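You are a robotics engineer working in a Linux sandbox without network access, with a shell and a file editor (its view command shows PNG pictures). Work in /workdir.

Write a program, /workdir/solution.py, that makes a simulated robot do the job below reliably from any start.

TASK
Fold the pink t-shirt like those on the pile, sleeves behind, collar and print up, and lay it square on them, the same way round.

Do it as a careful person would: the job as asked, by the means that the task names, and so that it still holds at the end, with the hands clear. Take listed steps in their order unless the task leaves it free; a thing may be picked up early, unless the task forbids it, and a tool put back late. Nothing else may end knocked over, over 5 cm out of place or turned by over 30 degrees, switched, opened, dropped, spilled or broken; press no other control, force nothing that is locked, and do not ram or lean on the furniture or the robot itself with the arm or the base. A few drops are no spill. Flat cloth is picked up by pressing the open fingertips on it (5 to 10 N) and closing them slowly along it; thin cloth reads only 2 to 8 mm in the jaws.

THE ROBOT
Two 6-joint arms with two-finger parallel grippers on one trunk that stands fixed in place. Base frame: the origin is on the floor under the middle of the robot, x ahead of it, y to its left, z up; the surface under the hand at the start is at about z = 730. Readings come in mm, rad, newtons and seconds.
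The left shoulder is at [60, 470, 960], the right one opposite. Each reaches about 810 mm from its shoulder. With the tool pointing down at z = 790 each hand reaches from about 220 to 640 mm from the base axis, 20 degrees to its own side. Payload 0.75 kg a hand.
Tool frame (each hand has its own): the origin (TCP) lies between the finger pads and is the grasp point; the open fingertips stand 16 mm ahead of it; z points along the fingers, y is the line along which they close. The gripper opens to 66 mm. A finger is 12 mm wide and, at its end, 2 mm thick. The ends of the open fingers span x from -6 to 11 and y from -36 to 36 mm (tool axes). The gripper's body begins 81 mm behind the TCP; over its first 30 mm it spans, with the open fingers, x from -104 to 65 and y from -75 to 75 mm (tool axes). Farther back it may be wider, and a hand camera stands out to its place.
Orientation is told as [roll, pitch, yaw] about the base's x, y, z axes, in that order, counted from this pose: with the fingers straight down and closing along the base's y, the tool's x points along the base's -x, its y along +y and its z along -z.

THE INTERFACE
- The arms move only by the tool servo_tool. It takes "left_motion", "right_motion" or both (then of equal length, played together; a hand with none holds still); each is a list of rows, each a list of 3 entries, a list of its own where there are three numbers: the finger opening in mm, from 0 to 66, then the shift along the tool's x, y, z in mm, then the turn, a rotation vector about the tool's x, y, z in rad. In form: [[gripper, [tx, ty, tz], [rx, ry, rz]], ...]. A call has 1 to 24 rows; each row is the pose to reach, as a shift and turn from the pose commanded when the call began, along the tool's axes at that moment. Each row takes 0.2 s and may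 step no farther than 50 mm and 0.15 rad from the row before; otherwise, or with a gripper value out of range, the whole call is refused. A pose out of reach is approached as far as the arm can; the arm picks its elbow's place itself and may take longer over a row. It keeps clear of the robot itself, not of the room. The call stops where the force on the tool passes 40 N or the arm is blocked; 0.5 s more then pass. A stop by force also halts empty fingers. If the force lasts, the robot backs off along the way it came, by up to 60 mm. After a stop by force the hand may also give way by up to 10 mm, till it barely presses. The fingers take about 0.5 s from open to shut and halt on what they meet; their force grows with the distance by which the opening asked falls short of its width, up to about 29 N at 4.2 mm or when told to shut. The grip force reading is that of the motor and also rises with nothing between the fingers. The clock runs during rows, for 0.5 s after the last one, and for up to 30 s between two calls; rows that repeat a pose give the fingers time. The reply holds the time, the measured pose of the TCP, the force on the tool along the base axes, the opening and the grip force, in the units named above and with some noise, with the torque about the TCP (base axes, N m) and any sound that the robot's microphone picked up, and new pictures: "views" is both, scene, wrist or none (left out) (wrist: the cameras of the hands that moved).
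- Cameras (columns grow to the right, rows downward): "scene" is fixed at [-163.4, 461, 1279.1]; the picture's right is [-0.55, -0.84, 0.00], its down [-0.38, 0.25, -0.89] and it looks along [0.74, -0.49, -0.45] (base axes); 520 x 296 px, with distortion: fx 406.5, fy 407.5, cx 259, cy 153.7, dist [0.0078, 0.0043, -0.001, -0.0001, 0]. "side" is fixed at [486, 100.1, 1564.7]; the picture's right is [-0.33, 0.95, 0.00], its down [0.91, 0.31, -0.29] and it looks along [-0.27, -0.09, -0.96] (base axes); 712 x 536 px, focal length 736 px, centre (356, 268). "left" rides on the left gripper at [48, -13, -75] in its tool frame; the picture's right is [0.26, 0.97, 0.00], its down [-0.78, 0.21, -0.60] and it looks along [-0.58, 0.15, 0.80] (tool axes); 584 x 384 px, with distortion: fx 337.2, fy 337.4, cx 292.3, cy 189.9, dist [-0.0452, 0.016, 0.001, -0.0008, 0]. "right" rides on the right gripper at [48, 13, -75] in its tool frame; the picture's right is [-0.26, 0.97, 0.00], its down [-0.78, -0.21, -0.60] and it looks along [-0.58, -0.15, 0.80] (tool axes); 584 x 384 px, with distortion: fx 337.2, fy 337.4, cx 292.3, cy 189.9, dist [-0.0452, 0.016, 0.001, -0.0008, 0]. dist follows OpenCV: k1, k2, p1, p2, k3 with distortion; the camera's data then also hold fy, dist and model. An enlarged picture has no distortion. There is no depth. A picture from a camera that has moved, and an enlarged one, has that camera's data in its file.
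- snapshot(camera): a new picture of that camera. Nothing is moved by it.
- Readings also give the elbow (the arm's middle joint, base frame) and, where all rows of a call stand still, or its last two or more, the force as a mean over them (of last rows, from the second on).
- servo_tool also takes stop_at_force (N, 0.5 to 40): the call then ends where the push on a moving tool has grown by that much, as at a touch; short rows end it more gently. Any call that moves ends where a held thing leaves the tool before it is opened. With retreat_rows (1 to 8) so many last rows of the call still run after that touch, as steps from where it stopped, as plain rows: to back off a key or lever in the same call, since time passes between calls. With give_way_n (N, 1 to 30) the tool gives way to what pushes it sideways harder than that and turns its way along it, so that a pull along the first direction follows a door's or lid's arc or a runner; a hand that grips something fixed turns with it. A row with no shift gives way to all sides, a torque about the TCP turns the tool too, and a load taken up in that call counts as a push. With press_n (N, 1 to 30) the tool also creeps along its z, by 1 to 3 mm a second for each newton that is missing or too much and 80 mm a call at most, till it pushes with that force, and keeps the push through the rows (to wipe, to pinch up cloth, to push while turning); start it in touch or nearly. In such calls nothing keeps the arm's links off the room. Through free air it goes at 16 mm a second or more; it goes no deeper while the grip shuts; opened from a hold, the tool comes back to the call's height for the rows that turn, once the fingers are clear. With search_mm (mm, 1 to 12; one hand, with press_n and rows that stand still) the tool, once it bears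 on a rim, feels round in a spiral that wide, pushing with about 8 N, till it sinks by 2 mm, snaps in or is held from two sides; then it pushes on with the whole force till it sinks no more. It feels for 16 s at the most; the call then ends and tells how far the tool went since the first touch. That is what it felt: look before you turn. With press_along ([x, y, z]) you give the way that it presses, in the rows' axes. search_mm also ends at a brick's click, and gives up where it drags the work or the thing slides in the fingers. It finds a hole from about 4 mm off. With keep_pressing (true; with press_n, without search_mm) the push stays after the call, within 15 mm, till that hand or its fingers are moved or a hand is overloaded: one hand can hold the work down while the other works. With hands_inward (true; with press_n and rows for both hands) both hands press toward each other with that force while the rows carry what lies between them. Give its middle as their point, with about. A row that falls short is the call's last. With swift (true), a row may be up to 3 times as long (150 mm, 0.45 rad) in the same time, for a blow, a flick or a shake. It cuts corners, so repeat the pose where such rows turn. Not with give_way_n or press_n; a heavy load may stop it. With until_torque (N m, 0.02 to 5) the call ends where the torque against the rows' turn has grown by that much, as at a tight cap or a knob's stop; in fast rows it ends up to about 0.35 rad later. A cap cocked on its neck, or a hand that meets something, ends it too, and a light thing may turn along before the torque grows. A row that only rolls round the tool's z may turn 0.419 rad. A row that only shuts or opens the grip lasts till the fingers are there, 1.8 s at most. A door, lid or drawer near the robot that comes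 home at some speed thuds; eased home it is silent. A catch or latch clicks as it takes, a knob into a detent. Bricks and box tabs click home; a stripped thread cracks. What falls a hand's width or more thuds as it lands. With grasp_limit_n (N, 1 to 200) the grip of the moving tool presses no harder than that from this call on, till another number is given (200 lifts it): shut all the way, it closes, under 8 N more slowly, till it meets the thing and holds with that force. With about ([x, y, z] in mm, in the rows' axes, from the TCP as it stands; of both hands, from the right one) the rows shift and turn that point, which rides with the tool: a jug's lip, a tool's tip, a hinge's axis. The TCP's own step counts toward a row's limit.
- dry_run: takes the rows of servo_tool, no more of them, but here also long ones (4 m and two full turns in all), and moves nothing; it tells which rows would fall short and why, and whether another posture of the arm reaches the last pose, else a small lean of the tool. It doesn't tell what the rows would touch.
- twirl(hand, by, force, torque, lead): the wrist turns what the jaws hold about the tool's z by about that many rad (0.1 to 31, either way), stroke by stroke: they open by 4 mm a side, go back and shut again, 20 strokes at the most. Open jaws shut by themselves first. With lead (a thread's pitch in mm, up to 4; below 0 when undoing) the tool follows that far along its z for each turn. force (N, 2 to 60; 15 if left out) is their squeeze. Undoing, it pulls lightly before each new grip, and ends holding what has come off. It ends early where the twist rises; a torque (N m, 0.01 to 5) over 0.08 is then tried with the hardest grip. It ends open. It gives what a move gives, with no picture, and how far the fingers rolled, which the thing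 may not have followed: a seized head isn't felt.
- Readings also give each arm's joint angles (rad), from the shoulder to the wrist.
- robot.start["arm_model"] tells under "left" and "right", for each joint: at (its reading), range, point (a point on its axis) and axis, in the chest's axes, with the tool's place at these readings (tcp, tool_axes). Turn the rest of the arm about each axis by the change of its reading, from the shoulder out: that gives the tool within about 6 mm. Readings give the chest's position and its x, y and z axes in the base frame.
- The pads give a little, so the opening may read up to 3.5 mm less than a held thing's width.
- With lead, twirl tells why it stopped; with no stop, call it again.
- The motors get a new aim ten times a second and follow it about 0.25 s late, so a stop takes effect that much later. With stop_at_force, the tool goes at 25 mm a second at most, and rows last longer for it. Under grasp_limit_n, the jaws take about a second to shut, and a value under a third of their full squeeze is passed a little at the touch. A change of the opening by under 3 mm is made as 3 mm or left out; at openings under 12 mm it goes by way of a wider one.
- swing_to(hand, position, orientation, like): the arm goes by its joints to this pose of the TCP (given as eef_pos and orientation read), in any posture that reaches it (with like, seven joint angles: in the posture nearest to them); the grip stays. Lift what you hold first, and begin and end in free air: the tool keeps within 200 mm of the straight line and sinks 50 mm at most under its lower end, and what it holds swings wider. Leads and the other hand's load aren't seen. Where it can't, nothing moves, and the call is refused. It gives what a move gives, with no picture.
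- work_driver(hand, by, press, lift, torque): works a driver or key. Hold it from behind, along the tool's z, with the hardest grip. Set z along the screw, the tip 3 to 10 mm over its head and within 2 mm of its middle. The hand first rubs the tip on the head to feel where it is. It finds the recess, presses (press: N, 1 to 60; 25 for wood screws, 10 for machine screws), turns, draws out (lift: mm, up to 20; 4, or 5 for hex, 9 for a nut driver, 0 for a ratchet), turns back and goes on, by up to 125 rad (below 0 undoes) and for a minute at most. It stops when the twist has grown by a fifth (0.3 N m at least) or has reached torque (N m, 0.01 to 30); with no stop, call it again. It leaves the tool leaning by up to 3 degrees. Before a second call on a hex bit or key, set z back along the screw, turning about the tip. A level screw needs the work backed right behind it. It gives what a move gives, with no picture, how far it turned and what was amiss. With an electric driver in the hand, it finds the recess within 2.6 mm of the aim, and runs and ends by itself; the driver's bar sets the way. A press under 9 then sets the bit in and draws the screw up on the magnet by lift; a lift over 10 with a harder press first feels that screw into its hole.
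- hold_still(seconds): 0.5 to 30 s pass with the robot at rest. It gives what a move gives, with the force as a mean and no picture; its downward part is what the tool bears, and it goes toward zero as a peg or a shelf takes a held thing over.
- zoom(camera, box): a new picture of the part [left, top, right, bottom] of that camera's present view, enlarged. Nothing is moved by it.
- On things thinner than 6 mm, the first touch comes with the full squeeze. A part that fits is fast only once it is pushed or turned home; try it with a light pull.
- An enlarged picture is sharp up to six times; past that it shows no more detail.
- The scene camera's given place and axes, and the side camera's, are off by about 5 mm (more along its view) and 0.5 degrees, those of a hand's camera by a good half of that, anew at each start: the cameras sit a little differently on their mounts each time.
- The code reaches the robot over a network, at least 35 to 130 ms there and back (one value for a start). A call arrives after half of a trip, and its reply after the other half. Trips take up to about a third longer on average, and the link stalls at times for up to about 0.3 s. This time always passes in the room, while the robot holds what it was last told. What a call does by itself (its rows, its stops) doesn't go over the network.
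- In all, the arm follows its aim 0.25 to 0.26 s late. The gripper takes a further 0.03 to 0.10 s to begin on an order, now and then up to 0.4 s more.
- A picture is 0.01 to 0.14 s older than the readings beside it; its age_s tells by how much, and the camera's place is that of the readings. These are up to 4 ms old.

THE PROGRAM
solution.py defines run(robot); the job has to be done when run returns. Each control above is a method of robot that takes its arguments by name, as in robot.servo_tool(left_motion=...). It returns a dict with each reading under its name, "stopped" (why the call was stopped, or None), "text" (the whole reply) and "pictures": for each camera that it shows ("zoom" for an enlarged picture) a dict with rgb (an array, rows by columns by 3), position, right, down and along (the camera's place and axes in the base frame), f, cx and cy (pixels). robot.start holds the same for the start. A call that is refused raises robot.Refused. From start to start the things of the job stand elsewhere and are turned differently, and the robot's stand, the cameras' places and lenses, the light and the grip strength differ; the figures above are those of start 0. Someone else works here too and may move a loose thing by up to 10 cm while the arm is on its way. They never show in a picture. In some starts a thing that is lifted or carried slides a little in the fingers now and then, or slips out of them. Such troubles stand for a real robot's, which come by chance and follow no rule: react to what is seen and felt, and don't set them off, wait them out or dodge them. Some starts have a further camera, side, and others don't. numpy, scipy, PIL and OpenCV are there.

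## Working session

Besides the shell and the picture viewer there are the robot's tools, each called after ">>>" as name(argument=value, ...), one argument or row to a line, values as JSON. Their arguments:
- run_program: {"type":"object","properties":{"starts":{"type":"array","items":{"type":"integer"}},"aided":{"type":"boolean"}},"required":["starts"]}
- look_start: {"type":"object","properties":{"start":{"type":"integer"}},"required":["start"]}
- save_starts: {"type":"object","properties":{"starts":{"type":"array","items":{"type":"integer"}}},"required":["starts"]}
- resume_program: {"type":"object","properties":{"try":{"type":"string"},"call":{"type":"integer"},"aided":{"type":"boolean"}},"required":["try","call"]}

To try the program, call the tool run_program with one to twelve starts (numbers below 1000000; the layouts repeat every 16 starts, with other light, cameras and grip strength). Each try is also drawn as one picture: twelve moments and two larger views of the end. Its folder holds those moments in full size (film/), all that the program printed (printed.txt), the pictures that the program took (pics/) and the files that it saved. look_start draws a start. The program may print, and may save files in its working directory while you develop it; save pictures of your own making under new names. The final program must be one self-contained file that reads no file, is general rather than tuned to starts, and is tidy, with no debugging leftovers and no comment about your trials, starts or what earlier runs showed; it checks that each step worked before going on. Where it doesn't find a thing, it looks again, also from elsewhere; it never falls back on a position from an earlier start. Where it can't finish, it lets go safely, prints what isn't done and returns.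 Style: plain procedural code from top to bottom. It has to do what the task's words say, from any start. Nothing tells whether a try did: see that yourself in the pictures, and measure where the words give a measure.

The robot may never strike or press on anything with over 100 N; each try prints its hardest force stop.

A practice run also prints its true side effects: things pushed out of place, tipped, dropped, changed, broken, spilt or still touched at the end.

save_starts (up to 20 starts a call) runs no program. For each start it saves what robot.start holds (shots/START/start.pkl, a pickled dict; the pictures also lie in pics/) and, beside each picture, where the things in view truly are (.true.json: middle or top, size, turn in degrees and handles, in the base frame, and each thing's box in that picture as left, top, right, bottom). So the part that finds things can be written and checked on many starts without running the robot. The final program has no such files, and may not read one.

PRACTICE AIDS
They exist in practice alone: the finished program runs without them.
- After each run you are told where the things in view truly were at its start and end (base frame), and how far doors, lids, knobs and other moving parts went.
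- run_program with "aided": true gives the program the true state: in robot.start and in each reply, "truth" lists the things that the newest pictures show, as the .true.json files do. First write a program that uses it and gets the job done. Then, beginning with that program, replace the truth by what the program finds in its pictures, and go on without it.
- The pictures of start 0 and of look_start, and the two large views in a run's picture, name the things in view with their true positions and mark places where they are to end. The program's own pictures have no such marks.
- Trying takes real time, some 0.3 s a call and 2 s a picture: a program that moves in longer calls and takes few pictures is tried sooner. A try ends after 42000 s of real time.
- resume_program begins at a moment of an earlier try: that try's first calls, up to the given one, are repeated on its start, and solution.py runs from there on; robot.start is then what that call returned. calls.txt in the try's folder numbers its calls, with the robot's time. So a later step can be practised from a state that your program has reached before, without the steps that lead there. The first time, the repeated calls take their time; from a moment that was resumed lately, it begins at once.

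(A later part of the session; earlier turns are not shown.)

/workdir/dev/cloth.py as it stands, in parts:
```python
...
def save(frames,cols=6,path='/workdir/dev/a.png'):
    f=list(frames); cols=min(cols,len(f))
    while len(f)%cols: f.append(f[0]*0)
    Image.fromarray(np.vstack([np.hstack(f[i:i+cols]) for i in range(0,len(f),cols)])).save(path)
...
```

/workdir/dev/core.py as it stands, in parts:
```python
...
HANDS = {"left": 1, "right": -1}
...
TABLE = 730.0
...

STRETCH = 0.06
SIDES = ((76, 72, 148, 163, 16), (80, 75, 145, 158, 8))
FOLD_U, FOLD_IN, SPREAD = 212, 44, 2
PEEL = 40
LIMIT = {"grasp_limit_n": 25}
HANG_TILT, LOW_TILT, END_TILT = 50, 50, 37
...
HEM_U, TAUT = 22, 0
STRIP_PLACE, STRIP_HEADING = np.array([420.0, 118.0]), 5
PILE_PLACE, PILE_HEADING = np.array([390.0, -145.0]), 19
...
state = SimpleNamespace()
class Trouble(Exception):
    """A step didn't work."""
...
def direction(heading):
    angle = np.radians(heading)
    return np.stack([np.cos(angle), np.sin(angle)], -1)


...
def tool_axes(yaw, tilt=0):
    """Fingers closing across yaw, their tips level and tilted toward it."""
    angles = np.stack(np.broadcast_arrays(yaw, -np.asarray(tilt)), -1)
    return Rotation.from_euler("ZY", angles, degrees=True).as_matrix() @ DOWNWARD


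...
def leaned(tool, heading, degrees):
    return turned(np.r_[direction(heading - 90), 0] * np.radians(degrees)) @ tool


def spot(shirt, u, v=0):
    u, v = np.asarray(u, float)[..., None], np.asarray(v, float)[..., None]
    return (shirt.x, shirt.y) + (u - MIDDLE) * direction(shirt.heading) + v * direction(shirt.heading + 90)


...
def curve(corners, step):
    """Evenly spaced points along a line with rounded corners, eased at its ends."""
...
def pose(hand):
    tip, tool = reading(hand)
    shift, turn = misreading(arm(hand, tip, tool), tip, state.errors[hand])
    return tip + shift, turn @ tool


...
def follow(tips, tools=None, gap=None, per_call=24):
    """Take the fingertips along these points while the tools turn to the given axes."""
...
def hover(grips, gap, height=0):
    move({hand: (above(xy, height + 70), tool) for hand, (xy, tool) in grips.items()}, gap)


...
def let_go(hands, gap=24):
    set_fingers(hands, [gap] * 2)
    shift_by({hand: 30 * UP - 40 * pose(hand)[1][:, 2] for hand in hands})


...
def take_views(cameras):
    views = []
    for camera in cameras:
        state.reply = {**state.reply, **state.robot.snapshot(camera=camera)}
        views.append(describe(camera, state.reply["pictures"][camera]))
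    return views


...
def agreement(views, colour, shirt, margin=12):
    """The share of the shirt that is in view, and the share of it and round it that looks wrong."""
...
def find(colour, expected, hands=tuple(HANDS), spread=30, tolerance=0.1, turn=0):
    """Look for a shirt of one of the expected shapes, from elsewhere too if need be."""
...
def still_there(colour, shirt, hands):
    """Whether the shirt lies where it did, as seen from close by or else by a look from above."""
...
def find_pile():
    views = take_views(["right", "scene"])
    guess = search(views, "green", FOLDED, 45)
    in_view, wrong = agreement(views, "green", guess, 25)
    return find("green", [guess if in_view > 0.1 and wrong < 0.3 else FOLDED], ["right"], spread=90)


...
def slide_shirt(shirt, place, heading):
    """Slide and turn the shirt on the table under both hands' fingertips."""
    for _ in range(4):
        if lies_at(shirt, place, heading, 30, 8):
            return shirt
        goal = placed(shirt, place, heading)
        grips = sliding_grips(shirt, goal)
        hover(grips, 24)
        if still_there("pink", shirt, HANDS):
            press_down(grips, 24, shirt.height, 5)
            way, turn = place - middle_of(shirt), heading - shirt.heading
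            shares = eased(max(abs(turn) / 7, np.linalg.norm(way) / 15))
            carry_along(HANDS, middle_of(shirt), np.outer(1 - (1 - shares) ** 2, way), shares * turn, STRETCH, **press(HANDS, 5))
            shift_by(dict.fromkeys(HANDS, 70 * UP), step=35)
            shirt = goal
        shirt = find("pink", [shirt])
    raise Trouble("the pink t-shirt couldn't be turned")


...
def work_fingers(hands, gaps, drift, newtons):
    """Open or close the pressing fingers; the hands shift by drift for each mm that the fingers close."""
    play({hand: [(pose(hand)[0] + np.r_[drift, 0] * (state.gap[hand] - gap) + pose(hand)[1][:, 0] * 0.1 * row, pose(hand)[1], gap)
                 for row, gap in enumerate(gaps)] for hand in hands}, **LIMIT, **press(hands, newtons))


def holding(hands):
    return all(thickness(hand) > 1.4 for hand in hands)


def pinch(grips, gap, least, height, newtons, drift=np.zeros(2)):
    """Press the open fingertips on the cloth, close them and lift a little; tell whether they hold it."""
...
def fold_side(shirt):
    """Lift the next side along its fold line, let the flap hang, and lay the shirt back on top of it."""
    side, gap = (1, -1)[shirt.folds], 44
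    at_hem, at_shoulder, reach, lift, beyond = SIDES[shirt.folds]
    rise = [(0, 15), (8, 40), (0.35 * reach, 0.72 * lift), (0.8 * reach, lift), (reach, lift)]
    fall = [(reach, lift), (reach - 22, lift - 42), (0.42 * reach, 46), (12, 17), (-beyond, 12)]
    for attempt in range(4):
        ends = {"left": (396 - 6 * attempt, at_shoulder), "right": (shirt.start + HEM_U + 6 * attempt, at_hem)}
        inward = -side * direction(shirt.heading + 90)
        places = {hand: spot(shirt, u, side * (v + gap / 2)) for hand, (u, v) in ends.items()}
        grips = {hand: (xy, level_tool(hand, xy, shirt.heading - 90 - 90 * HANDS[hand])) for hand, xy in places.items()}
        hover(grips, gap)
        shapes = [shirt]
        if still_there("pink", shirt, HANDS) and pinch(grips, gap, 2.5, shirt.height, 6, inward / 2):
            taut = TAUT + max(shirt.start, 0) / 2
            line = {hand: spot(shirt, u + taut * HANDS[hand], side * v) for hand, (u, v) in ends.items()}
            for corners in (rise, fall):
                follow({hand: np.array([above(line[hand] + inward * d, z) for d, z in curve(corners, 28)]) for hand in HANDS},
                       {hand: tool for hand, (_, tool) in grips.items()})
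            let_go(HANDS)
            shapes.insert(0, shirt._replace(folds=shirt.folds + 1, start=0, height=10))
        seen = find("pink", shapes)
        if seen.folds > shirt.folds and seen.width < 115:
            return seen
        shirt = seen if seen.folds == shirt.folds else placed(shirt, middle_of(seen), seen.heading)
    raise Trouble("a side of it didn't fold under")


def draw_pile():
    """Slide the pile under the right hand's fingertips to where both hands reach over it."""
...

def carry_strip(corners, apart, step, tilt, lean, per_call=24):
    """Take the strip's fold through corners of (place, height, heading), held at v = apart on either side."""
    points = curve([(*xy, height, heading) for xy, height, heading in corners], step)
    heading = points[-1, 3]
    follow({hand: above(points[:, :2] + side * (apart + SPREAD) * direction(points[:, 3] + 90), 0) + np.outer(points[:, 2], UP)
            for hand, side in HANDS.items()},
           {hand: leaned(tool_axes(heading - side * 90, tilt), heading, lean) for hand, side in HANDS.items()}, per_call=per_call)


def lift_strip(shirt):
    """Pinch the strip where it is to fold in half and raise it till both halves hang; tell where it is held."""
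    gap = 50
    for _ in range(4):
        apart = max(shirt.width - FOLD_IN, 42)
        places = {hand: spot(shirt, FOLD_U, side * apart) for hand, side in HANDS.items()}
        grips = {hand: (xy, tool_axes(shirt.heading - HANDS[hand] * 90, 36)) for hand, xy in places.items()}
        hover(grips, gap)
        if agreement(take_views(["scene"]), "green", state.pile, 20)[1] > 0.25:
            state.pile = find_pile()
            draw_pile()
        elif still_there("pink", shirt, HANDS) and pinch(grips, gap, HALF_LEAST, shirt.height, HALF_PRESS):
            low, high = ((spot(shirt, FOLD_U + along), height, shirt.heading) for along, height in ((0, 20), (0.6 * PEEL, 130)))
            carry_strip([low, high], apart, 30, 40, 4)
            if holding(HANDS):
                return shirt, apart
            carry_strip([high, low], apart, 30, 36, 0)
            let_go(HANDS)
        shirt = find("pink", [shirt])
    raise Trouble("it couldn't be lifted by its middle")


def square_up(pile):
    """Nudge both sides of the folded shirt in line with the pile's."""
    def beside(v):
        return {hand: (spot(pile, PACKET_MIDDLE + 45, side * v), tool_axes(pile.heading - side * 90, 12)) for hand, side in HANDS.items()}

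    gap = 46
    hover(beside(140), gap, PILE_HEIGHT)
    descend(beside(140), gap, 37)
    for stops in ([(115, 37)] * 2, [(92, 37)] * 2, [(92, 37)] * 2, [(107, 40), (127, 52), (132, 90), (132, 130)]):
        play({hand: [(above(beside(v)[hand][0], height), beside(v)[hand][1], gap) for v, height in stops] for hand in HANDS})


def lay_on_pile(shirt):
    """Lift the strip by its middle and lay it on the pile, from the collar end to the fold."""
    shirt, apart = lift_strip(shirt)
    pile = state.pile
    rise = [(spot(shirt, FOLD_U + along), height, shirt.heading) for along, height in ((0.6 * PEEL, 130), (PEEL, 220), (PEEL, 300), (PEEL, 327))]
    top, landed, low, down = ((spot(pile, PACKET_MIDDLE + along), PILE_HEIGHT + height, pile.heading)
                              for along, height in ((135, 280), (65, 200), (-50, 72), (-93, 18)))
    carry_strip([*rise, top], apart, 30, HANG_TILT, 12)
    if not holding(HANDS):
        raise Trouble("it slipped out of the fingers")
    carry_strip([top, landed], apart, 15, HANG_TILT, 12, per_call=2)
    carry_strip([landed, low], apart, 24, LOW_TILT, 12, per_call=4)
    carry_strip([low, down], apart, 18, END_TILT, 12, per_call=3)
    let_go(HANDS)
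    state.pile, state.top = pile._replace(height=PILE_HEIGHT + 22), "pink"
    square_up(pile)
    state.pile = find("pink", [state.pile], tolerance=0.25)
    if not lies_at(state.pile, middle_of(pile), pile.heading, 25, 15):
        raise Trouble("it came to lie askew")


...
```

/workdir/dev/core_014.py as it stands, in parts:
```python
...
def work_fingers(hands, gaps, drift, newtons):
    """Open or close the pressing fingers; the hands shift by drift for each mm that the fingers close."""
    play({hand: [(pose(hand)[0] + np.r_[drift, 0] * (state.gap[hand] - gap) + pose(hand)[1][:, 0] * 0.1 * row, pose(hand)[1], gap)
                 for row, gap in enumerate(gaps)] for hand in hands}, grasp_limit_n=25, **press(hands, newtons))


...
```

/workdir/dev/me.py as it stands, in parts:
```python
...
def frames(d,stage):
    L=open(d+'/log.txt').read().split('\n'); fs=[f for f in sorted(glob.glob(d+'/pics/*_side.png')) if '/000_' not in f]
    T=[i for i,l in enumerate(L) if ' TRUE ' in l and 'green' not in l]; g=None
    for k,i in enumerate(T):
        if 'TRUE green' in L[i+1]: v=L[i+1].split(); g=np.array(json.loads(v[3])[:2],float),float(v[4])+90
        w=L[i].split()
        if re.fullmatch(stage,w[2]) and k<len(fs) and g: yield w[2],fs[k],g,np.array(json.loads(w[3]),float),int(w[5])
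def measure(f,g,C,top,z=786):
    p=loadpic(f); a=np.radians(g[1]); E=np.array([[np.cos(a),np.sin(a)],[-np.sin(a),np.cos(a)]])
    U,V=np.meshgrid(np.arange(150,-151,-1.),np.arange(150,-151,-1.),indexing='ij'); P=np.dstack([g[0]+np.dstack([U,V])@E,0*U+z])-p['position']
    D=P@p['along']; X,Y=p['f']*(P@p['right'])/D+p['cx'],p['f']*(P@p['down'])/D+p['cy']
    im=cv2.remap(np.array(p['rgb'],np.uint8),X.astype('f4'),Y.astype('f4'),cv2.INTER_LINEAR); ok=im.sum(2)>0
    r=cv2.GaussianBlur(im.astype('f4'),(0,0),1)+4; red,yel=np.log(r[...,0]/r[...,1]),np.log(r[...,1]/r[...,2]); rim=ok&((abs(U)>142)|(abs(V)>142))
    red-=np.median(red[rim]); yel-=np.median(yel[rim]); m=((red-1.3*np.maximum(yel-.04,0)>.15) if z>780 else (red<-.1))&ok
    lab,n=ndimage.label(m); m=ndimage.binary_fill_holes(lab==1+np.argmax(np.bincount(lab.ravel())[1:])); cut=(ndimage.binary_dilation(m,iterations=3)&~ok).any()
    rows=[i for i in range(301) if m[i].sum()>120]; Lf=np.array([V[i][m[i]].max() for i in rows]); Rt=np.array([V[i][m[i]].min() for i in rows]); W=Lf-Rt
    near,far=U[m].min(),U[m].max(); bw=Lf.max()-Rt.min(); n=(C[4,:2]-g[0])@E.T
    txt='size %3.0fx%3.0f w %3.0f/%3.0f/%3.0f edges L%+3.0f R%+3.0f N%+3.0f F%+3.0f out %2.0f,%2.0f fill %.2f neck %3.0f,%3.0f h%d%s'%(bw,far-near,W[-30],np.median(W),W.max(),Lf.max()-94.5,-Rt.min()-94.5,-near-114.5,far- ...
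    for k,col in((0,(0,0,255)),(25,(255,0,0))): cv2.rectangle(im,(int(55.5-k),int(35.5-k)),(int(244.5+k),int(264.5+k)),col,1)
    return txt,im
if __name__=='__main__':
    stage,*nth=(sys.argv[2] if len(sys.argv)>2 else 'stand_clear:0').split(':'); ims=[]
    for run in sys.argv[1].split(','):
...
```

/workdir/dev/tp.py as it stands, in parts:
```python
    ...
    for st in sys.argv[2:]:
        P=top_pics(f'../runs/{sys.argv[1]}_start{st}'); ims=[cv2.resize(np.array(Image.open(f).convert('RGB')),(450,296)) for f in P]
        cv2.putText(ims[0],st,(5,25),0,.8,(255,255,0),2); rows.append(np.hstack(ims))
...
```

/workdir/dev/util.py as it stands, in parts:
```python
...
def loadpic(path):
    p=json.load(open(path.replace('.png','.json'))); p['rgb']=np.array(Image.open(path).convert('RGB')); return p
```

View /workdir/dev/a.png

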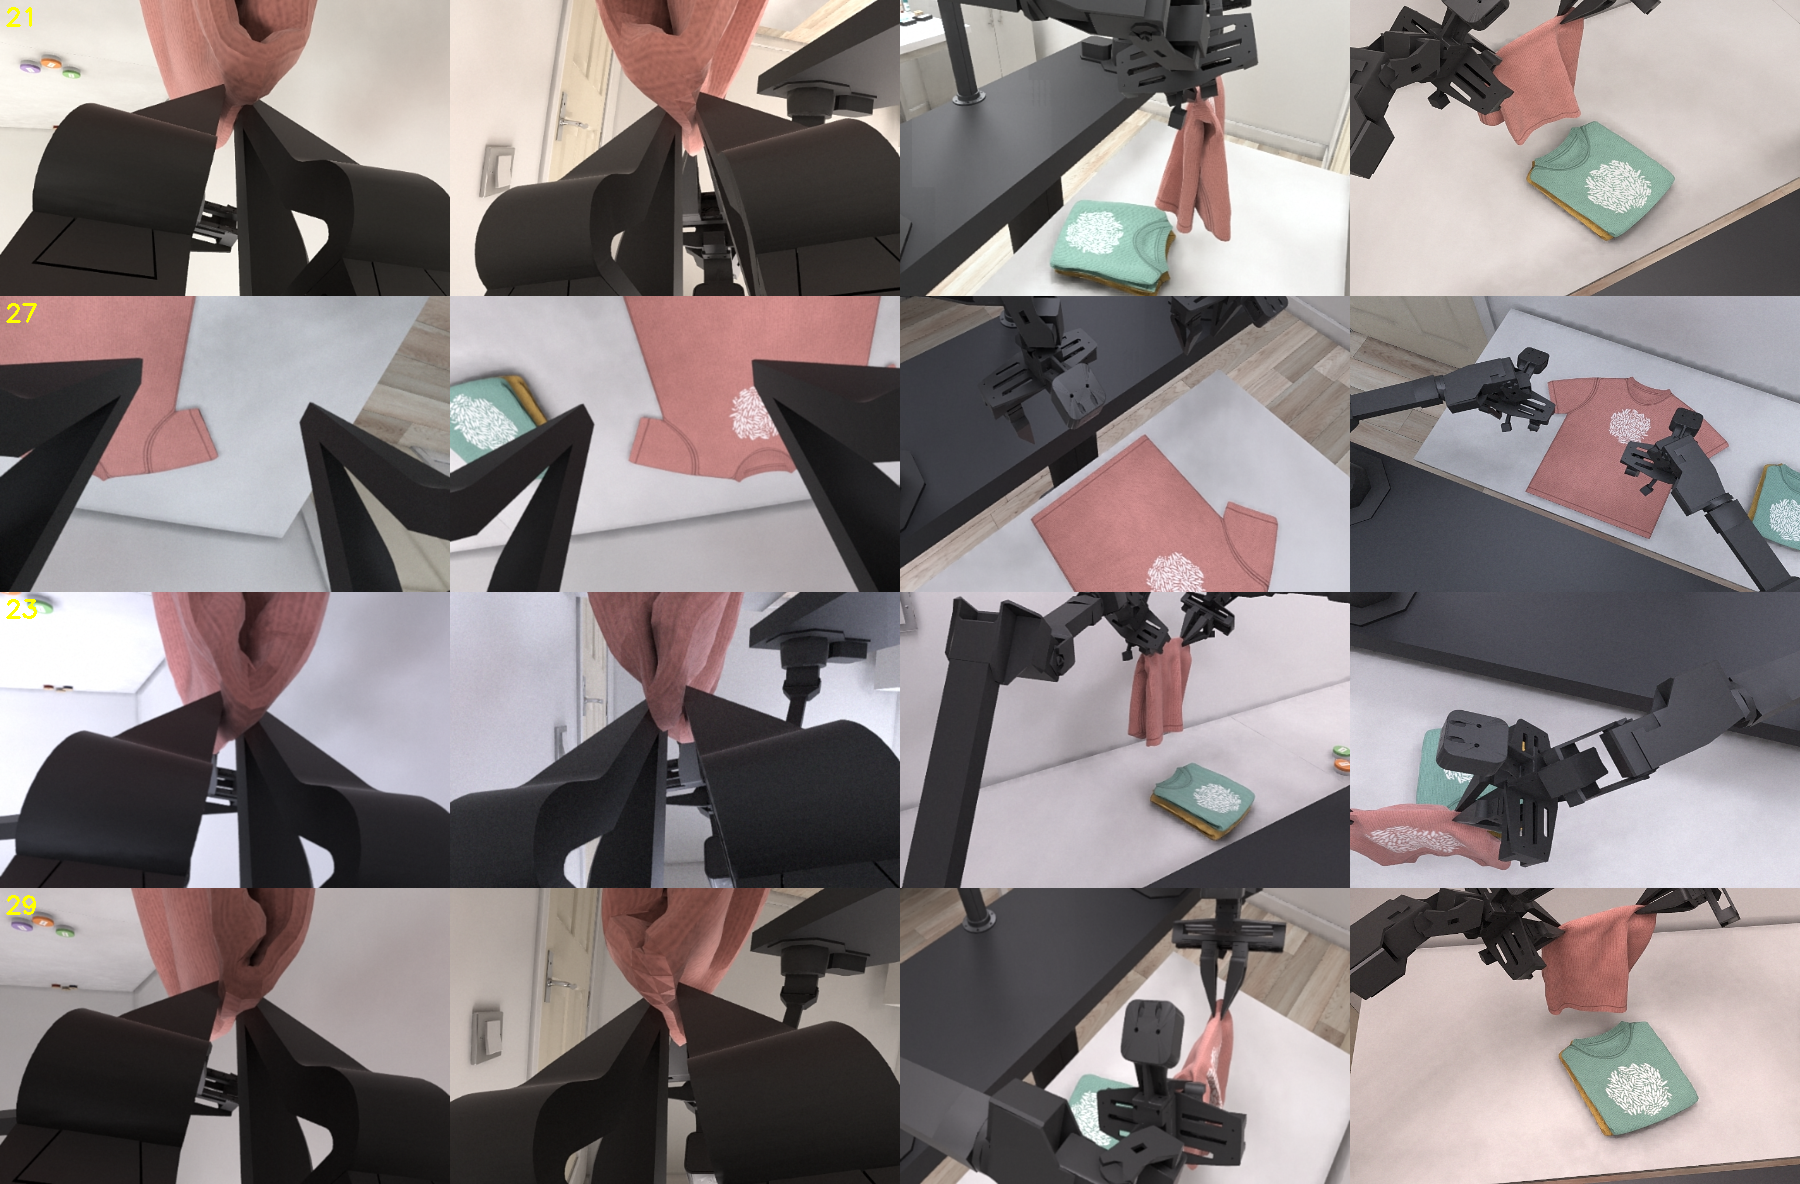

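```bash
cd /workdir/dev; cat > cl.py <<'E'
# crops round the pink shirt at the last carry stages
import sys,glob,json,numpy as np,cv2
from me import frames
from util import *
rows=[]
for st in sys.argv[2:]:
    d=f'../runs/{sys.argv[1]}_start{st}'; F=list(frames(d,'carry'))[-3:]+list(frames(d,'stand_clear'))[:1]; ims=[]
    for tag,f,g,C,top in F:
        p=loadpic(f); P=np.r_[g[0]+40*np.array([np.cos(np.radians(g[1])),np.sin(np.radians(g[1]))]),810]-p['position']; D=P@p['along']; u,v=p['f']*(P@p['right'])/D+p['cx'],p['f']*(P@p['down'])/D+p['cy']; k=150*p['f']/D
        M=np.array([[k/190,0,u-k],[0,k/190,v-k]]); ims.append(cv2.warpAffine(np.array(p['rgb'],np.uint8),M,(380,380),flags=cv2.WARP_INVERSE_MAP|cv2.INTER_CUBIC))
    cv2.putText(ims[0],st,(5,25),0,.8,(255,255,0),2); rows.append(np.hstack(ims))
Image.fromarray(np.vstack(rows)).save('a.png')
E
rm -f a.png; python cl.py 028 25 28 29 14
```

```text
(no output)
```

View /workdir/dev/a.png

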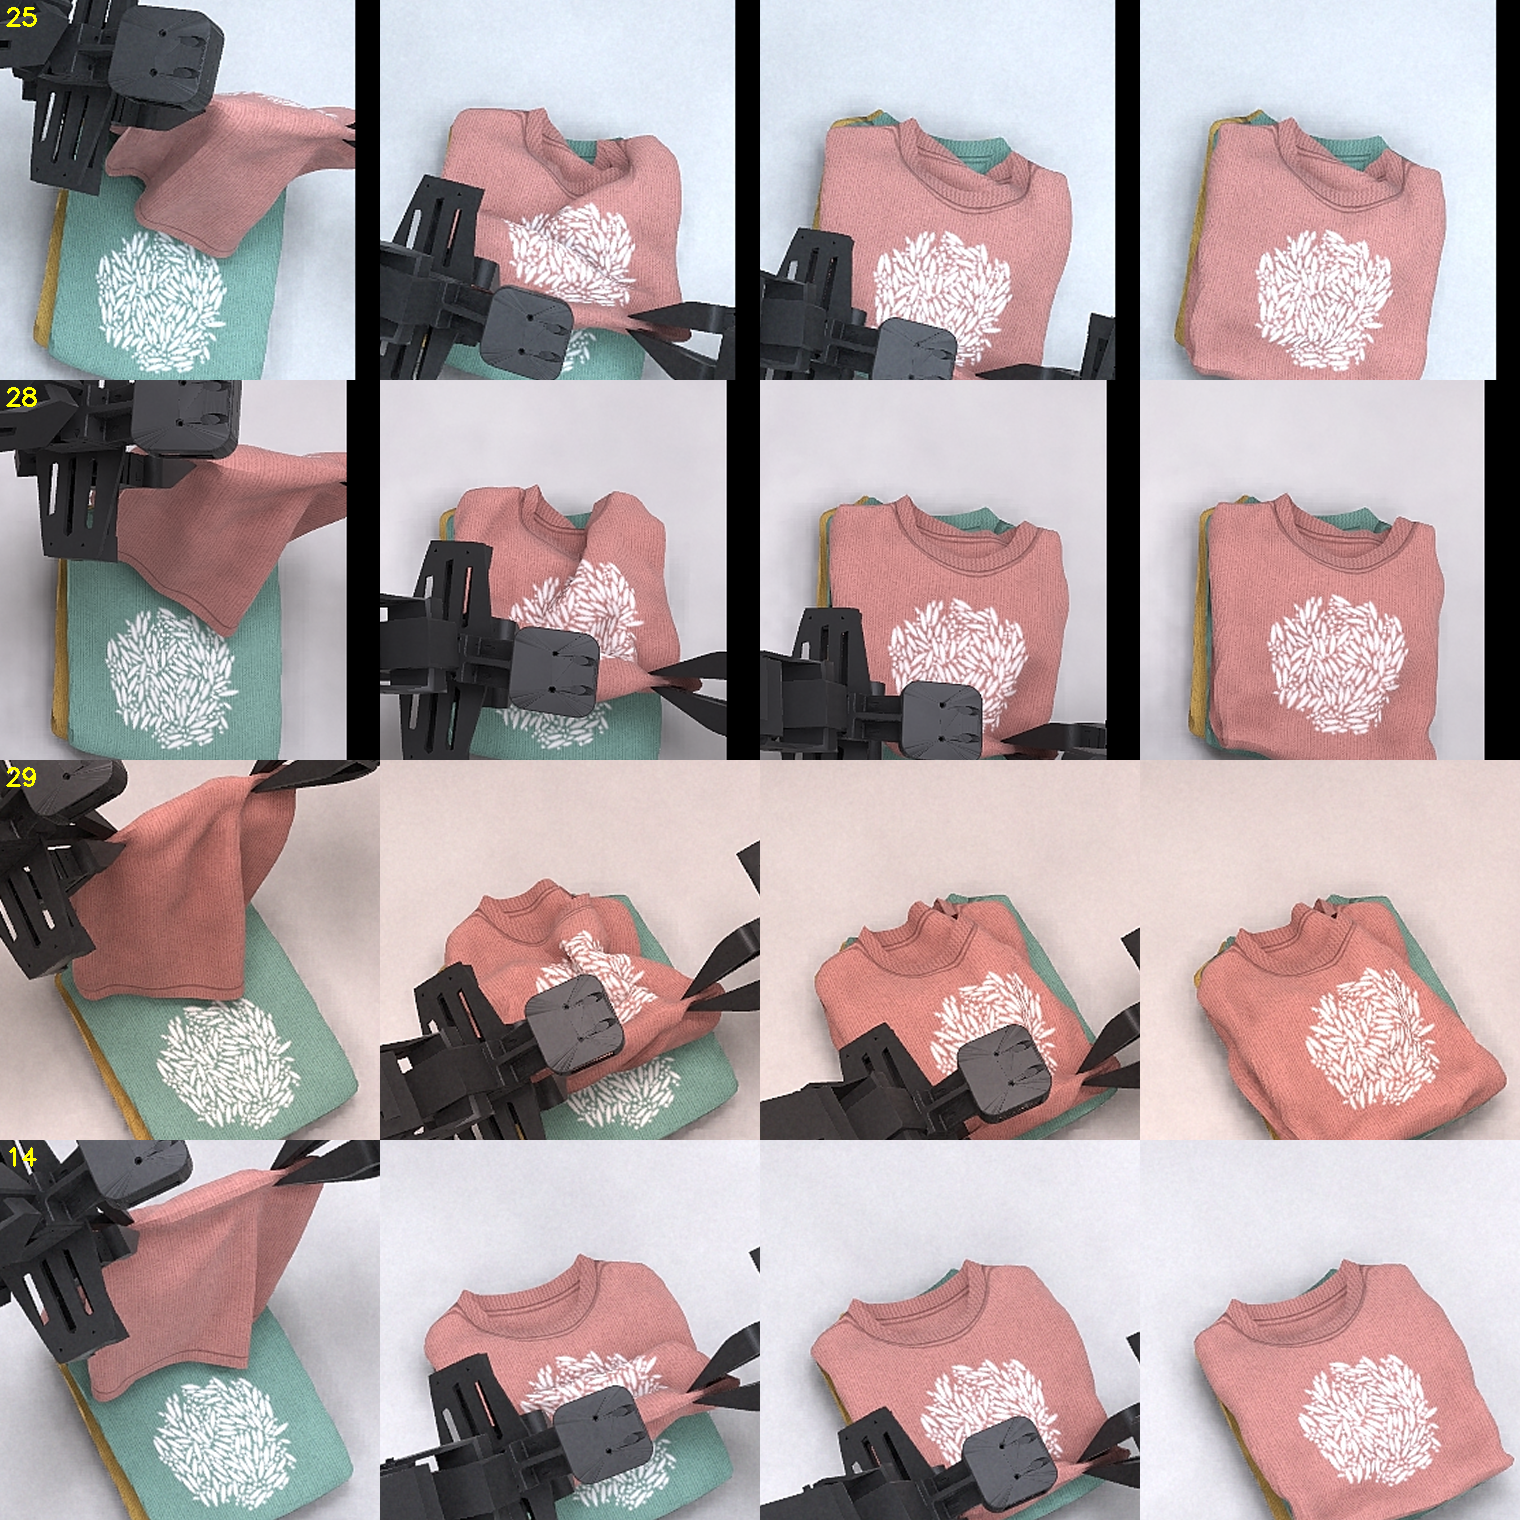

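```bash
cd /workdir/dev; cp core.py core_028.py; python - <<'E'
s=open('core.py').read()
def rep(a,b):
    global s
    assert s.count(a)==1,(s.count(a),a); s=s.replace(a,b)
a=s.index('STRETCH = 0.06'); b=s.index('STRIP_PLACE, STRIP_HEADING')
s=s[:a]+'''# For each side fold: the line's v at the hem and at the shoulder, how far the hands go
# inward and upward from it, and how far past it they come back.
SIDE_FOLDS = ((76, 72, 148, 163, 16), (79, 74, 145, 158, 8))

# The strip folds in half at this u. Tilting the hands after the pinch keeps its hanging sides folded.
HALF_FOLD = 209
PINCH_TILT, HANG_TILT = 36, 49

# Where the strip and the pile lie for that step.
'''+s[b:]
rep('shares * turn, STRETCH, **press','shares * turn, stretch=0.06, **press')
rep('SIDES[shirt.folds]','SIDE_FOLDS[shirt.folds]')
rep('shirt.start + HEM_U + 6 * attempt','shirt.start + 22 + 6 * attempt')
rep('''            taut = TAUT + max(shirt.start, 0) / 2
            line = {hand: spot(shirt, u + taut * HANDS[hand], side * v)''','''            slack = max(shirt.start, 0)
            line = {hand: spot(shirt, u + HANDS[hand] * slack / 2, side * v)''')
rep('**LIMIT, ','grasp_limit_n=25, ')
a=s.index('def carry_strip('); b=s.index('def square_up(')
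s=s[:a]+'''def carry_strip(corners, apart, step, tilt, lean, per_call=24):
    """Take the strip's fold through corners of (place, height, heading), held at v = apart on either side."""
    points = curve([(*xy, height, heading) for xy, height, heading in corners], step)
    places, heights, headings = points[:, :2], points[:, 2], points[:, 3]
    tips = {hand: np.c_[places + side * apart * direction(headings + 90), TABLE + heights] for hand, side in HANDS.items()}
    tools = {hand: leaned(tool_axes(headings[-1] - side * 90, tilt), headings[-1], lean) for hand, side in HANDS.items()}
    follow(tips, tools, per_call=per_call)


def lift_strip(shirt):
    """Pinch the strip where it is to fold in half and raise it a little; tell where it lay and is held."""
    gap = 50
    for _ in range(4):
        grips = {hand: (spot(shirt, HALF_FOLD, side * max(shirt.width - 45, 41)), tool_axes(shirt.heading - side * 90, PINCH_TILT))
                 for hand, side in HANDS.items()}
        hover(grips, gap)
        if agreement(take_views(["scene"]), "green", state.pile, 20)[1] > 0.25:
            state.pile = find_pile()
            draw_pile()
        elif still_there("pink", shirt, HANDS) and pinch(grips, gap, 4.4, shirt.height, 7):
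            apart = np.linalg.norm(pose("left")[0] - pose("right")[0]) / 2 + 1
            low, high = ((spot(shirt, HALF_FOLD + along), height, shirt.heading) for along, height in ((0, 20), (24, 130)))
            carry_strip([low, high], apart, 30, PINCH_TILT + 4, 4)
            if holding(HANDS):
                return shirt, apart
            carry_strip([high, low], apart, 30, PINCH_TILT, 0)
            let_go(HANDS)
        shirt = find("pink", [shirt])
    raise Trouble("it couldn't be lifted by its middle")


'''+s[b:]
rep('''(spot(shirt, FOLD_U + along), height, shirt.heading) for along, height in ((0.6 * PEEL, 130), (PEEL, 220), (PEEL, 300), (PEEL, 327))]''','''(spot(shirt, HALF_FOLD + along), height, shirt.heading) for along, height in ((24, 130), (40, 220), (40, 300), (40, 327))]''')
rep('(-50, 72), (-93, 18)','(-55, 70), (-95, 18)')
rep('24, LOW_TILT, 12','24, HANG_TILT, 12'); rep('18, END_TILT, 12','18, PINCH_TILT, 12')
open('core.py','w').write(s)
E
echo 'VARIANTS={}' > v5.py; cat core.py tail.py v5.py > ../solution.py; python fk.py 0 12; python -m pyflakes core.py 2>&1 | head
```

```text
0 (438, -336) -9 pushes [([433, -338], -5, 19, -95)] t 154 calls 91
    lay_on_pile.lift_strip t13 gap 31
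    lay_on_pile.carry_strip t14 gap 37
    lay_on_pile.let_go t2 gap 37
    lay_on_pile.square_up t8 gap 21
    lay_on_pile.find t2 gap 99
12 (540, -391) -25 pushes [([518, -412], 1, 21, -88), ([552, -413], -6, 7, -6)] t 168 calls 99
    lay_on_pile.lift_strip t13 gap 31
    lay_on_pile.carry_strip t14 gap 37
    lay_on_pile.let_go t2 gap 37
    lay_on_pile.square_up t8 gap 21
    lay_on_pile.find t2 gap 99
python3.13: No module named pyflakes
```

>>> run_program(
  starts=[32,33,34,36,37,39,40,42,43,44,45,47],
  aided=true,
)

```text
start 32: the program ran to its end; ended at 169 s after 155 calls; force stops 0; side effects: none; picture: runs/029_start32/film.png
truly, at the start (base frame, mm): stencilled pink t-shirt middle [451.0, 90.0, 732.0], its own corners (two of the hem, then the upper outer ends) [[248.0, 291.0, 732.0], [196.0, -38.0, 732.0], [525.0, -177.0, 733.0], [604.0, 322.0, 733.0]], the middle of its top edge [651.0, 59.0, 732.0], 100% lying open; folded green t-shirt middle [438.0, -336.0, 761.0], turned -99.0 degrees; folded yellow t-shirt middle [448.0, -339.0, 740.0], turned -101.0 degrees
truly, at the end (base frame, mm): stencilled pink t-shirt middle [428.0, -319.0, 788.0], its own corners (two of the hem, then the upper outer ends) [[505.0, -262.0, 776.0], [480.0, -333.0, 773.0], [480.0, -277.0, 795.0], [477.0, -335.0, 796.0]], the middle of its top edge [525.0, -327.0, 773.0], 27% lying open; folded green t-shirt middle [449.0, -328.0, 761.0], turned -90.0 degrees; folded yellow t-shirt middle [459.0, -326.0, 740.0], turned -93.0 degrees; shut orange tin middle [308.0, -608.0, 740.0], turned -110.0 degrees; shut green tin middle [357.0, -675.0, 740.0], turned -85.0 degrees; shut purple tin middle [250.0, -670.0, 740.0], turned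 -78.0 degrees
L 0 {}
t 168.5

start 33: the program ran to its end; ended at 176 s after 159 calls; force stops 0; side effects: none; picture: runs/029_start33/film.png
truly, at the start (base frame, mm): stencilled pink t-shirt middle [463.0, 142.0, 732.0], its own corners (two of the hem, then the upper outer ends) [[226.0, 301.0, 732.0], [237.0, -32.0, 732.0], [586.0, -106.0, 733.0], [569.0, 398.0, 733.0]], the middle of its top edge [666.0, 149.0, 732.0], 100% lying open; folded green t-shirt middle [475.0, -314.0, 761.0], turned -61.0 degrees; folded yellow t-shirt middle [481.0, -309.0, 740.0], turned -64.0 degrees
truly, at the end (base frame, mm): stencilled pink t-shirt middle [455.0, -324.0, 788.0], its own corners (two of the hem, then the upper outer ends) [[492.0, -241.0, 777.0], [510.0, -299.0, 776.0], [487.0, -271.0, 788.0], [485.0, -298.0, 772.0]], the middle of its top edge [574.0, -285.0, 773.0], 29% lying open; folded green t-shirt middle [479.0, -315.0, 761.0], turned -59.0 degrees; folded yellow t-shirt middle [486.0, -311.0, 740.0], turned -63.0 degrees; shut orange tin middle [358.0, -608.0, 740.0], turned -110.0 degrees; shut purple tin middle [300.0, -670.0, 740.0], turned -78.0 degrees; shut green tin middle [407.0, -675.0, 740.0], turned -85.0 degrees
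L 1 {}
t 176.2

start 34: the program ran to its end; ended at 179 s after 156 calls; force stops 0; side effects: none; picture: runs/029_start34/film.png
truly, at the start (base frame, mm): stencilled pink t-shirt middle [446.0, -35.0, 732.0], its own corners (two of the hem, then the upper outer ends) [[213.0, 130.0, 732.0], [216.0, -203.0, 732.0], [563.0, -286.0, 733.0], [559.0, 218.0, 733.0]], the middle of its top edge [649.0, -34.0, 732.0], 100% lying open
truly, at the end (base frame, mm): stencilled pink t-shirt middle [418.0, -525.0, 786.0], its own corners (two of the hem, then the upper outer ends) [[470.0, -451.0, 783.0], [507.0, -518.0, 776.0], [456.0, -481.0, 801.0], [456.0, -514.0, 793.0]], the middle of its top edge [517.0, -472.0, 773.0], 30% lying open; folded green t-shirt middle [433.0, -522.0, 761.0], turned -59.0 degrees; folded yellow t-shirt middle [441.0, -520.0, 740.0], turned -63.0 degrees
L 2 {}
t 178.9

start 36: the program ran to its end; ended at 178 s after 158 calls; force stops 0; side effects: none; picture: runs/029_start36/film.png
truly, at the start (base frame, mm): stencilled pink t-shirt middle [428.0, 103.0, 732.0], its own corners (two of the hem, then the upper outer ends) [[196.0, 269.0, 732.0], [197.0, -64.0, 732.0], [544.0, -149.0, 733.0], [542.0, 356.0, 733.0]], the middle of its top edge [631.0, 104.0, 732.0], 100% lying open; folded green t-shirt middle [378.0, -385.0, 761.0], turned -91.0 degrees; folded yellow t-shirt middle [388.0, -383.0, 740.0], turned -93.0 degrees
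truly, at the end (base frame, mm): stencilled pink t-shirt middle [364.0, -380.0, 786.0], its own corners (two of the hem, then the upper outer ends) [[429.0, -340.0, 777.0], [427.0, -426.0, 777.0], [420.0, -366.0, 783.0], [414.0, -382.0, 773.0]], the middle of its top edge [487.0, -397.0, 773.0], 31% lying open; folded green t-shirt middle [384.0, -383.0, 761.0], turned -93.0 degrees; folded yellow t-shirt middle [395.0, -383.0, 740.0], turned -96.0 degrees; shut orange tin middle [308.0, -658.0, 740.0], turned -110.0 degrees
L 4 {}
t 177.7

start 37: the program ran to its end; ended at 198 s after 176 calls; force stops 0; side effects: none; picture: runs/029_start37/film.png
truly, at the start (base frame, mm): stencilled pink t-shirt middle [497.0, -88.0, 732.0], its own corners (two of the hem, then the upper outer ends) [[298.0, 116.0, 732.0], [240.0, -212.0, 732.0], [567.0, -356.0, 733.0], [653.0, 141.0, 733.0]], the middle of its top edge [697.0, -123.0, 732.0], 100% lying open; folded green t-shirt middle [503.0, -547.0, 761.0], turned -69.0 degrees; folded yellow t-shirt middle [511.0, -538.0, 740.0], turned -72.0 degrees
truly, at the end (base frame, mm): stencilled pink t-shirt middle [514.0, -540.0, 789.0], its own corners (two of the hem, then the upper outer ends) [[568.0, -463.0, 773.0], [566.0, -529.0, 773.0], [556.0, -505.0, 785.0], [560.0, -524.0, 773.0]], the middle of its top edge [619.0, -503.0, 773.0], 26% lying open; folded green t-shirt middle [531.0, -534.0, 761.0], turned -68.0 degrees; folded yellow t-shirt middle [541.0, -526.0, 740.0], turned -72.0 degrees
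L 5 {}
t 197.4

start 39: the program ran to its end; ended at 174 s after 160 calls; force stops 0; side effects: none; picture: runs/029_start39/film.png
truly, at the start (base frame, mm): stencilled pink t-shirt middle [463.0, 129.0, 732.0], its own corners (two of the hem, then the upper outer ends) [[204.0, 248.0, 732.0], [268.0, -79.0, 732.0], [624.0, -96.0, 732.0], [527.0, 399.0, 733.0]], the middle of its top edge [662.0, 169.0, 732.0], 100% lying open; folded green t-shirt middle [440.0, -347.0, 761.0], turned -86.0 degrees; folded yellow t-shirt middle [452.0, -340.0, 740.0], turned -89.0 degrees
truly, at the end (base frame, mm): stencilled pink t-shirt middle [434.0, -343.0, 787.0], its own corners (two of the hem, then the upper outer ends) [[510.0, -290.0, 775.0], [505.0, -407.0, 778.0], [508.0, -325.0, 783.0], [462.0, -346.0, 782.0]], the middle of its top edge [539.0, -341.0, 780.0], 29% lying open; folded green t-shirt middle [456.0, -338.0, 761.0], turned -82.0 degrees; folded yellow t-shirt middle [468.0, -329.0, 740.0], turned -85.0 degrees; shut orange tin middle [308.0, -608.0, 740.0], turned -110.0 degrees; shut green tin middle [357.0, -675.0, 740.0], turned -85.0 degrees; shut purple tin middle [250.0, -670.0, 740.0], turned -78.0 degrees
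L 7 {}
t 173.8

start 40: the program ran to its end; ended at 203 s after 173 calls; force stops 0; side effects: none; picture: runs/029_start40/film.png
truly, at the start (base frame, mm): stencilled pink t-shirt middle [417.0, -122.0, 732.0], its own corners (two of the hem, then the upper outer ends) [[180.0, 37.0, 732.0], [191.0, -295.0, 732.0], [540.0, -370.0, 733.0], [522.0, 134.0, 732.0]], the middle of its top edge [620.0, -115.0, 732.0], 100% lying open; folded green t-shirt middle [430.0, -580.0, 761.0], turned -84.0 degrees; folded yellow t-shirt middle [442.0, -571.0, 740.0], turned -87.0 degrees
truly, at the end (base frame, mm): stencilled pink t-shirt middle [430.0, -561.0, 788.0], its own corners (two of the hem, then the upper outer ends) [[483.0, -508.0, 779.0], [513.0, -582.0, 778.0], [476.0, -525.0, 779.0], [459.0, -552.0, 778.0]], the middle of its top edge [549.0, -563.0, 773.0], 28% lying open; folded green t-shirt middle [456.0, -561.0, 761.0], turned -85.0 degrees; folded yellow t-shirt middle [468.0, -553.0, 740.0], turned -87.0 degrees
L 8 {}
t 203.1

start 42: the program ran to its end; ended at 178 s after 155 calls; force stops 0; side effects: none; picture: runs/029_start42/film.png
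truly, at the start (base frame, mm): stencilled pink t-shirt middle [424.0, 167.0, 732.0], its own corners (two of the hem, then the upper outer ends) [[194.0, 335.0, 732.0], [191.0, 2.0, 732.0], [537.0, -86.0, 733.0], [540.0, 419.0, 733.0]], the middle of its top edge [627.0, 166.0, 732.0], 100% lying open; folded green t-shirt middle [399.0, -294.0, 761.0], turned -107.0 degrees; folded yellow t-shirt middle [408.0, -292.0, 740.0], turned -110.0 degrees
truly, at the end (base frame, mm): stencilled pink t-shirt middle [383.0, -302.0, 787.0], its own corners (two of the hem, then the upper outer ends) [[456.0, -270.0, 774.0], [453.0, -366.0, 773.0], [440.0, -272.0, 794.0], [427.0, -316.0, 778.0]], the middle of its top edge [491.0, -336.0, 773.0], 28% lying open; folded green t-shirt middle [399.0, -303.0, 761.0], turned -99.0 degrees; folded yellow t-shirt middle [409.0, -307.0, 740.0], turned -101.0 degrees; shut orange tin middle [308.0, -608.0, 740.0], turned -110.0 degrees; shut green tin middle [357.0, -675.0, 740.0], turned -85.0 degrees; shut purple tin middle [250.0, -670.0, 740.0], turned -78.0 degrees
L 10 {}
t 177.4

start 43: the program ran to its end; ended at 209 s after 177 calls; force stops 0; side effects: none; picture: runs/029_start43/film.png
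truly, at the start (base frame, mm): stencilled pink t-shirt middle [464.0, -64.0, 732.0], its own corners (two of the hem, then the upper outer ends) [[233.0, 103.0, 732.0], [232.0, -230.0, 732.0], [579.0, -316.0, 733.0], [579.0, 188.0, 733.0]], the middle of its top edge [667.0, -64.0, 732.0], 100% lying open; folded green t-shirt middle [453.0, -517.0, 761.0], turned -89.0 degrees; folded yellow t-shirt middle [463.0, -514.0, 740.0], turned -92.0 degrees
truly, at the end (base frame, mm): stencilled pink t-shirt middle [456.0, -507.0, 787.0], its own corners (two of the hem, then the upper outer ends) [[527.0, -480.0, 775.0], [525.0, -531.0, 777.0], [514.0, -466.0, 794.0], [489.0, -512.0, 780.0]], the middle of its top edge [572.0, -515.0, 773.0], 27% lying open; folded green t-shirt middle [477.0, -508.0, 761.0], turned -88.0 degrees; folded yellow t-shirt middle [488.0, -505.0, 740.0], turned -91.0 degrees
L 11 {}
t 208.9

start 44: the program ran to its end; ended at 206 s after 177 calls; force stops 0; side effects: none; picture: runs/029_start44/film.png
truly, at the start (base frame, mm): stencilled pink t-shirt middle [481.0, 138.0, 732.0], its own corners (two of the hem, then the upper outer ends) [[269.0, 330.0, 732.0], [232.0, -1.0, 732.0], [567.0, -125.0, 733.0], [623.0, 377.0, 733.0]], the middle of its top edge [683.0, 116.0, 732.0], 100% lying open
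truly, at the end (base frame, mm): stencilled pink t-shirt middle [547.0, -389.0, 785.0], its own corners (two of the hem, then the upper outer ends) [[644.0, -335.0, 773.0], [621.0, -456.0, 777.0], [612.0, -379.0, 790.0], [584.0, -419.0, 777.0]], the middle of its top edge [653.0, -439.0, 773.0], 30% lying open; folded green t-shirt middle [562.0, -394.0, 761.0], turned -103.0 degrees; folded yellow t-shirt middle [562.0, -398.0, 740.0], turned -101.0 degrees; shut orange tin middle [358.0, -658.0, 740.0], turned -110.0 degrees
L 12 {}
t 205.5

start 45: the program ran to its end; ended at 192 s after 171 calls; force stops 0; side effects: none; picture: runs/029_start45/film.png
truly, at the start (base frame, mm): stencilled pink t-shirt middle [499.0, -105.0, 732.0], its own corners (two of the hem, then the upper outer ends) [[305.0, 103.0, 732.0], [239.0, -223.0, 732.0], [562.0, -375.0, 733.0], [661.0, 120.0, 733.0]], the middle of its top edge [698.0, -145.0, 732.0], 100% lying open; folded green t-shirt middle [474.0, -528.0, 761.0], turned -60.0 degrees; folded yellow t-shirt middle [480.0, -524.0, 740.0], turned -63.0 degrees
truly, at the end (base frame, mm): stencilled pink t-shirt middle [481.0, -511.0, 787.0], its own corners (two of the hem, then the upper outer ends) [[521.0, -440.0, 774.0], [575.0, -503.0, 775.0], [511.0, -458.0, 788.0], [548.0, -499.0, 785.0]], the middle of its top edge [582.0, -470.0, 773.0], 27% lying open; folded green t-shirt middle [494.0, -504.0, 761.0], turned -61.0 degrees; folded yellow t-shirt middle [502.0, -500.0, 740.0], turned -64.0 degrees
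L 13 {}
t 192.1

start 47: the program ran to its end; ended at 184 s after 156 calls; force stops 0; side effects: none; picture: runs/029_start47/film.png
truly, at the start (base frame, mm): stencilled pink t-shirt middle [453.0, 49.0, 732.0], its own corners (two of the hem, then the upper outer ends) [[213.0, 203.0, 732.0], [231.0, -130.0, 732.0], [582.0, -196.0, 733.0], [554.0, 308.0, 733.0]], the middle of its top edge [656.0, 61.0, 732.0], 100% lying open; folded green t-shirt middle [433.0, -476.0, 761.0], turned -78.0 degrees; folded yellow t-shirt middle [444.0, -463.0, 740.0], turned -81.0 degrees
truly, at the end (base frame, mm): stencilled pink t-shirt middle [437.0, -461.0, 787.0], its own corners (two of the hem, then the upper outer ends) [[498.0, -400.0, 782.0], [525.0, -478.0, 779.0], [484.0, -420.0, 802.0], [477.0, -441.0, 782.0]], the middle of its top edge [549.0, -449.0, 773.0], 28% lying open; folded green t-shirt middle [459.0, -459.0, 761.0], turned -76.0 degrees; folded yellow t-shirt middle [470.0, -448.0, 740.0], turned -80.0 degrees; shut orange tin middle [308.0, -708.0, 740.0], turned -110.0 degrees
L 15 {}
t 184.1
```

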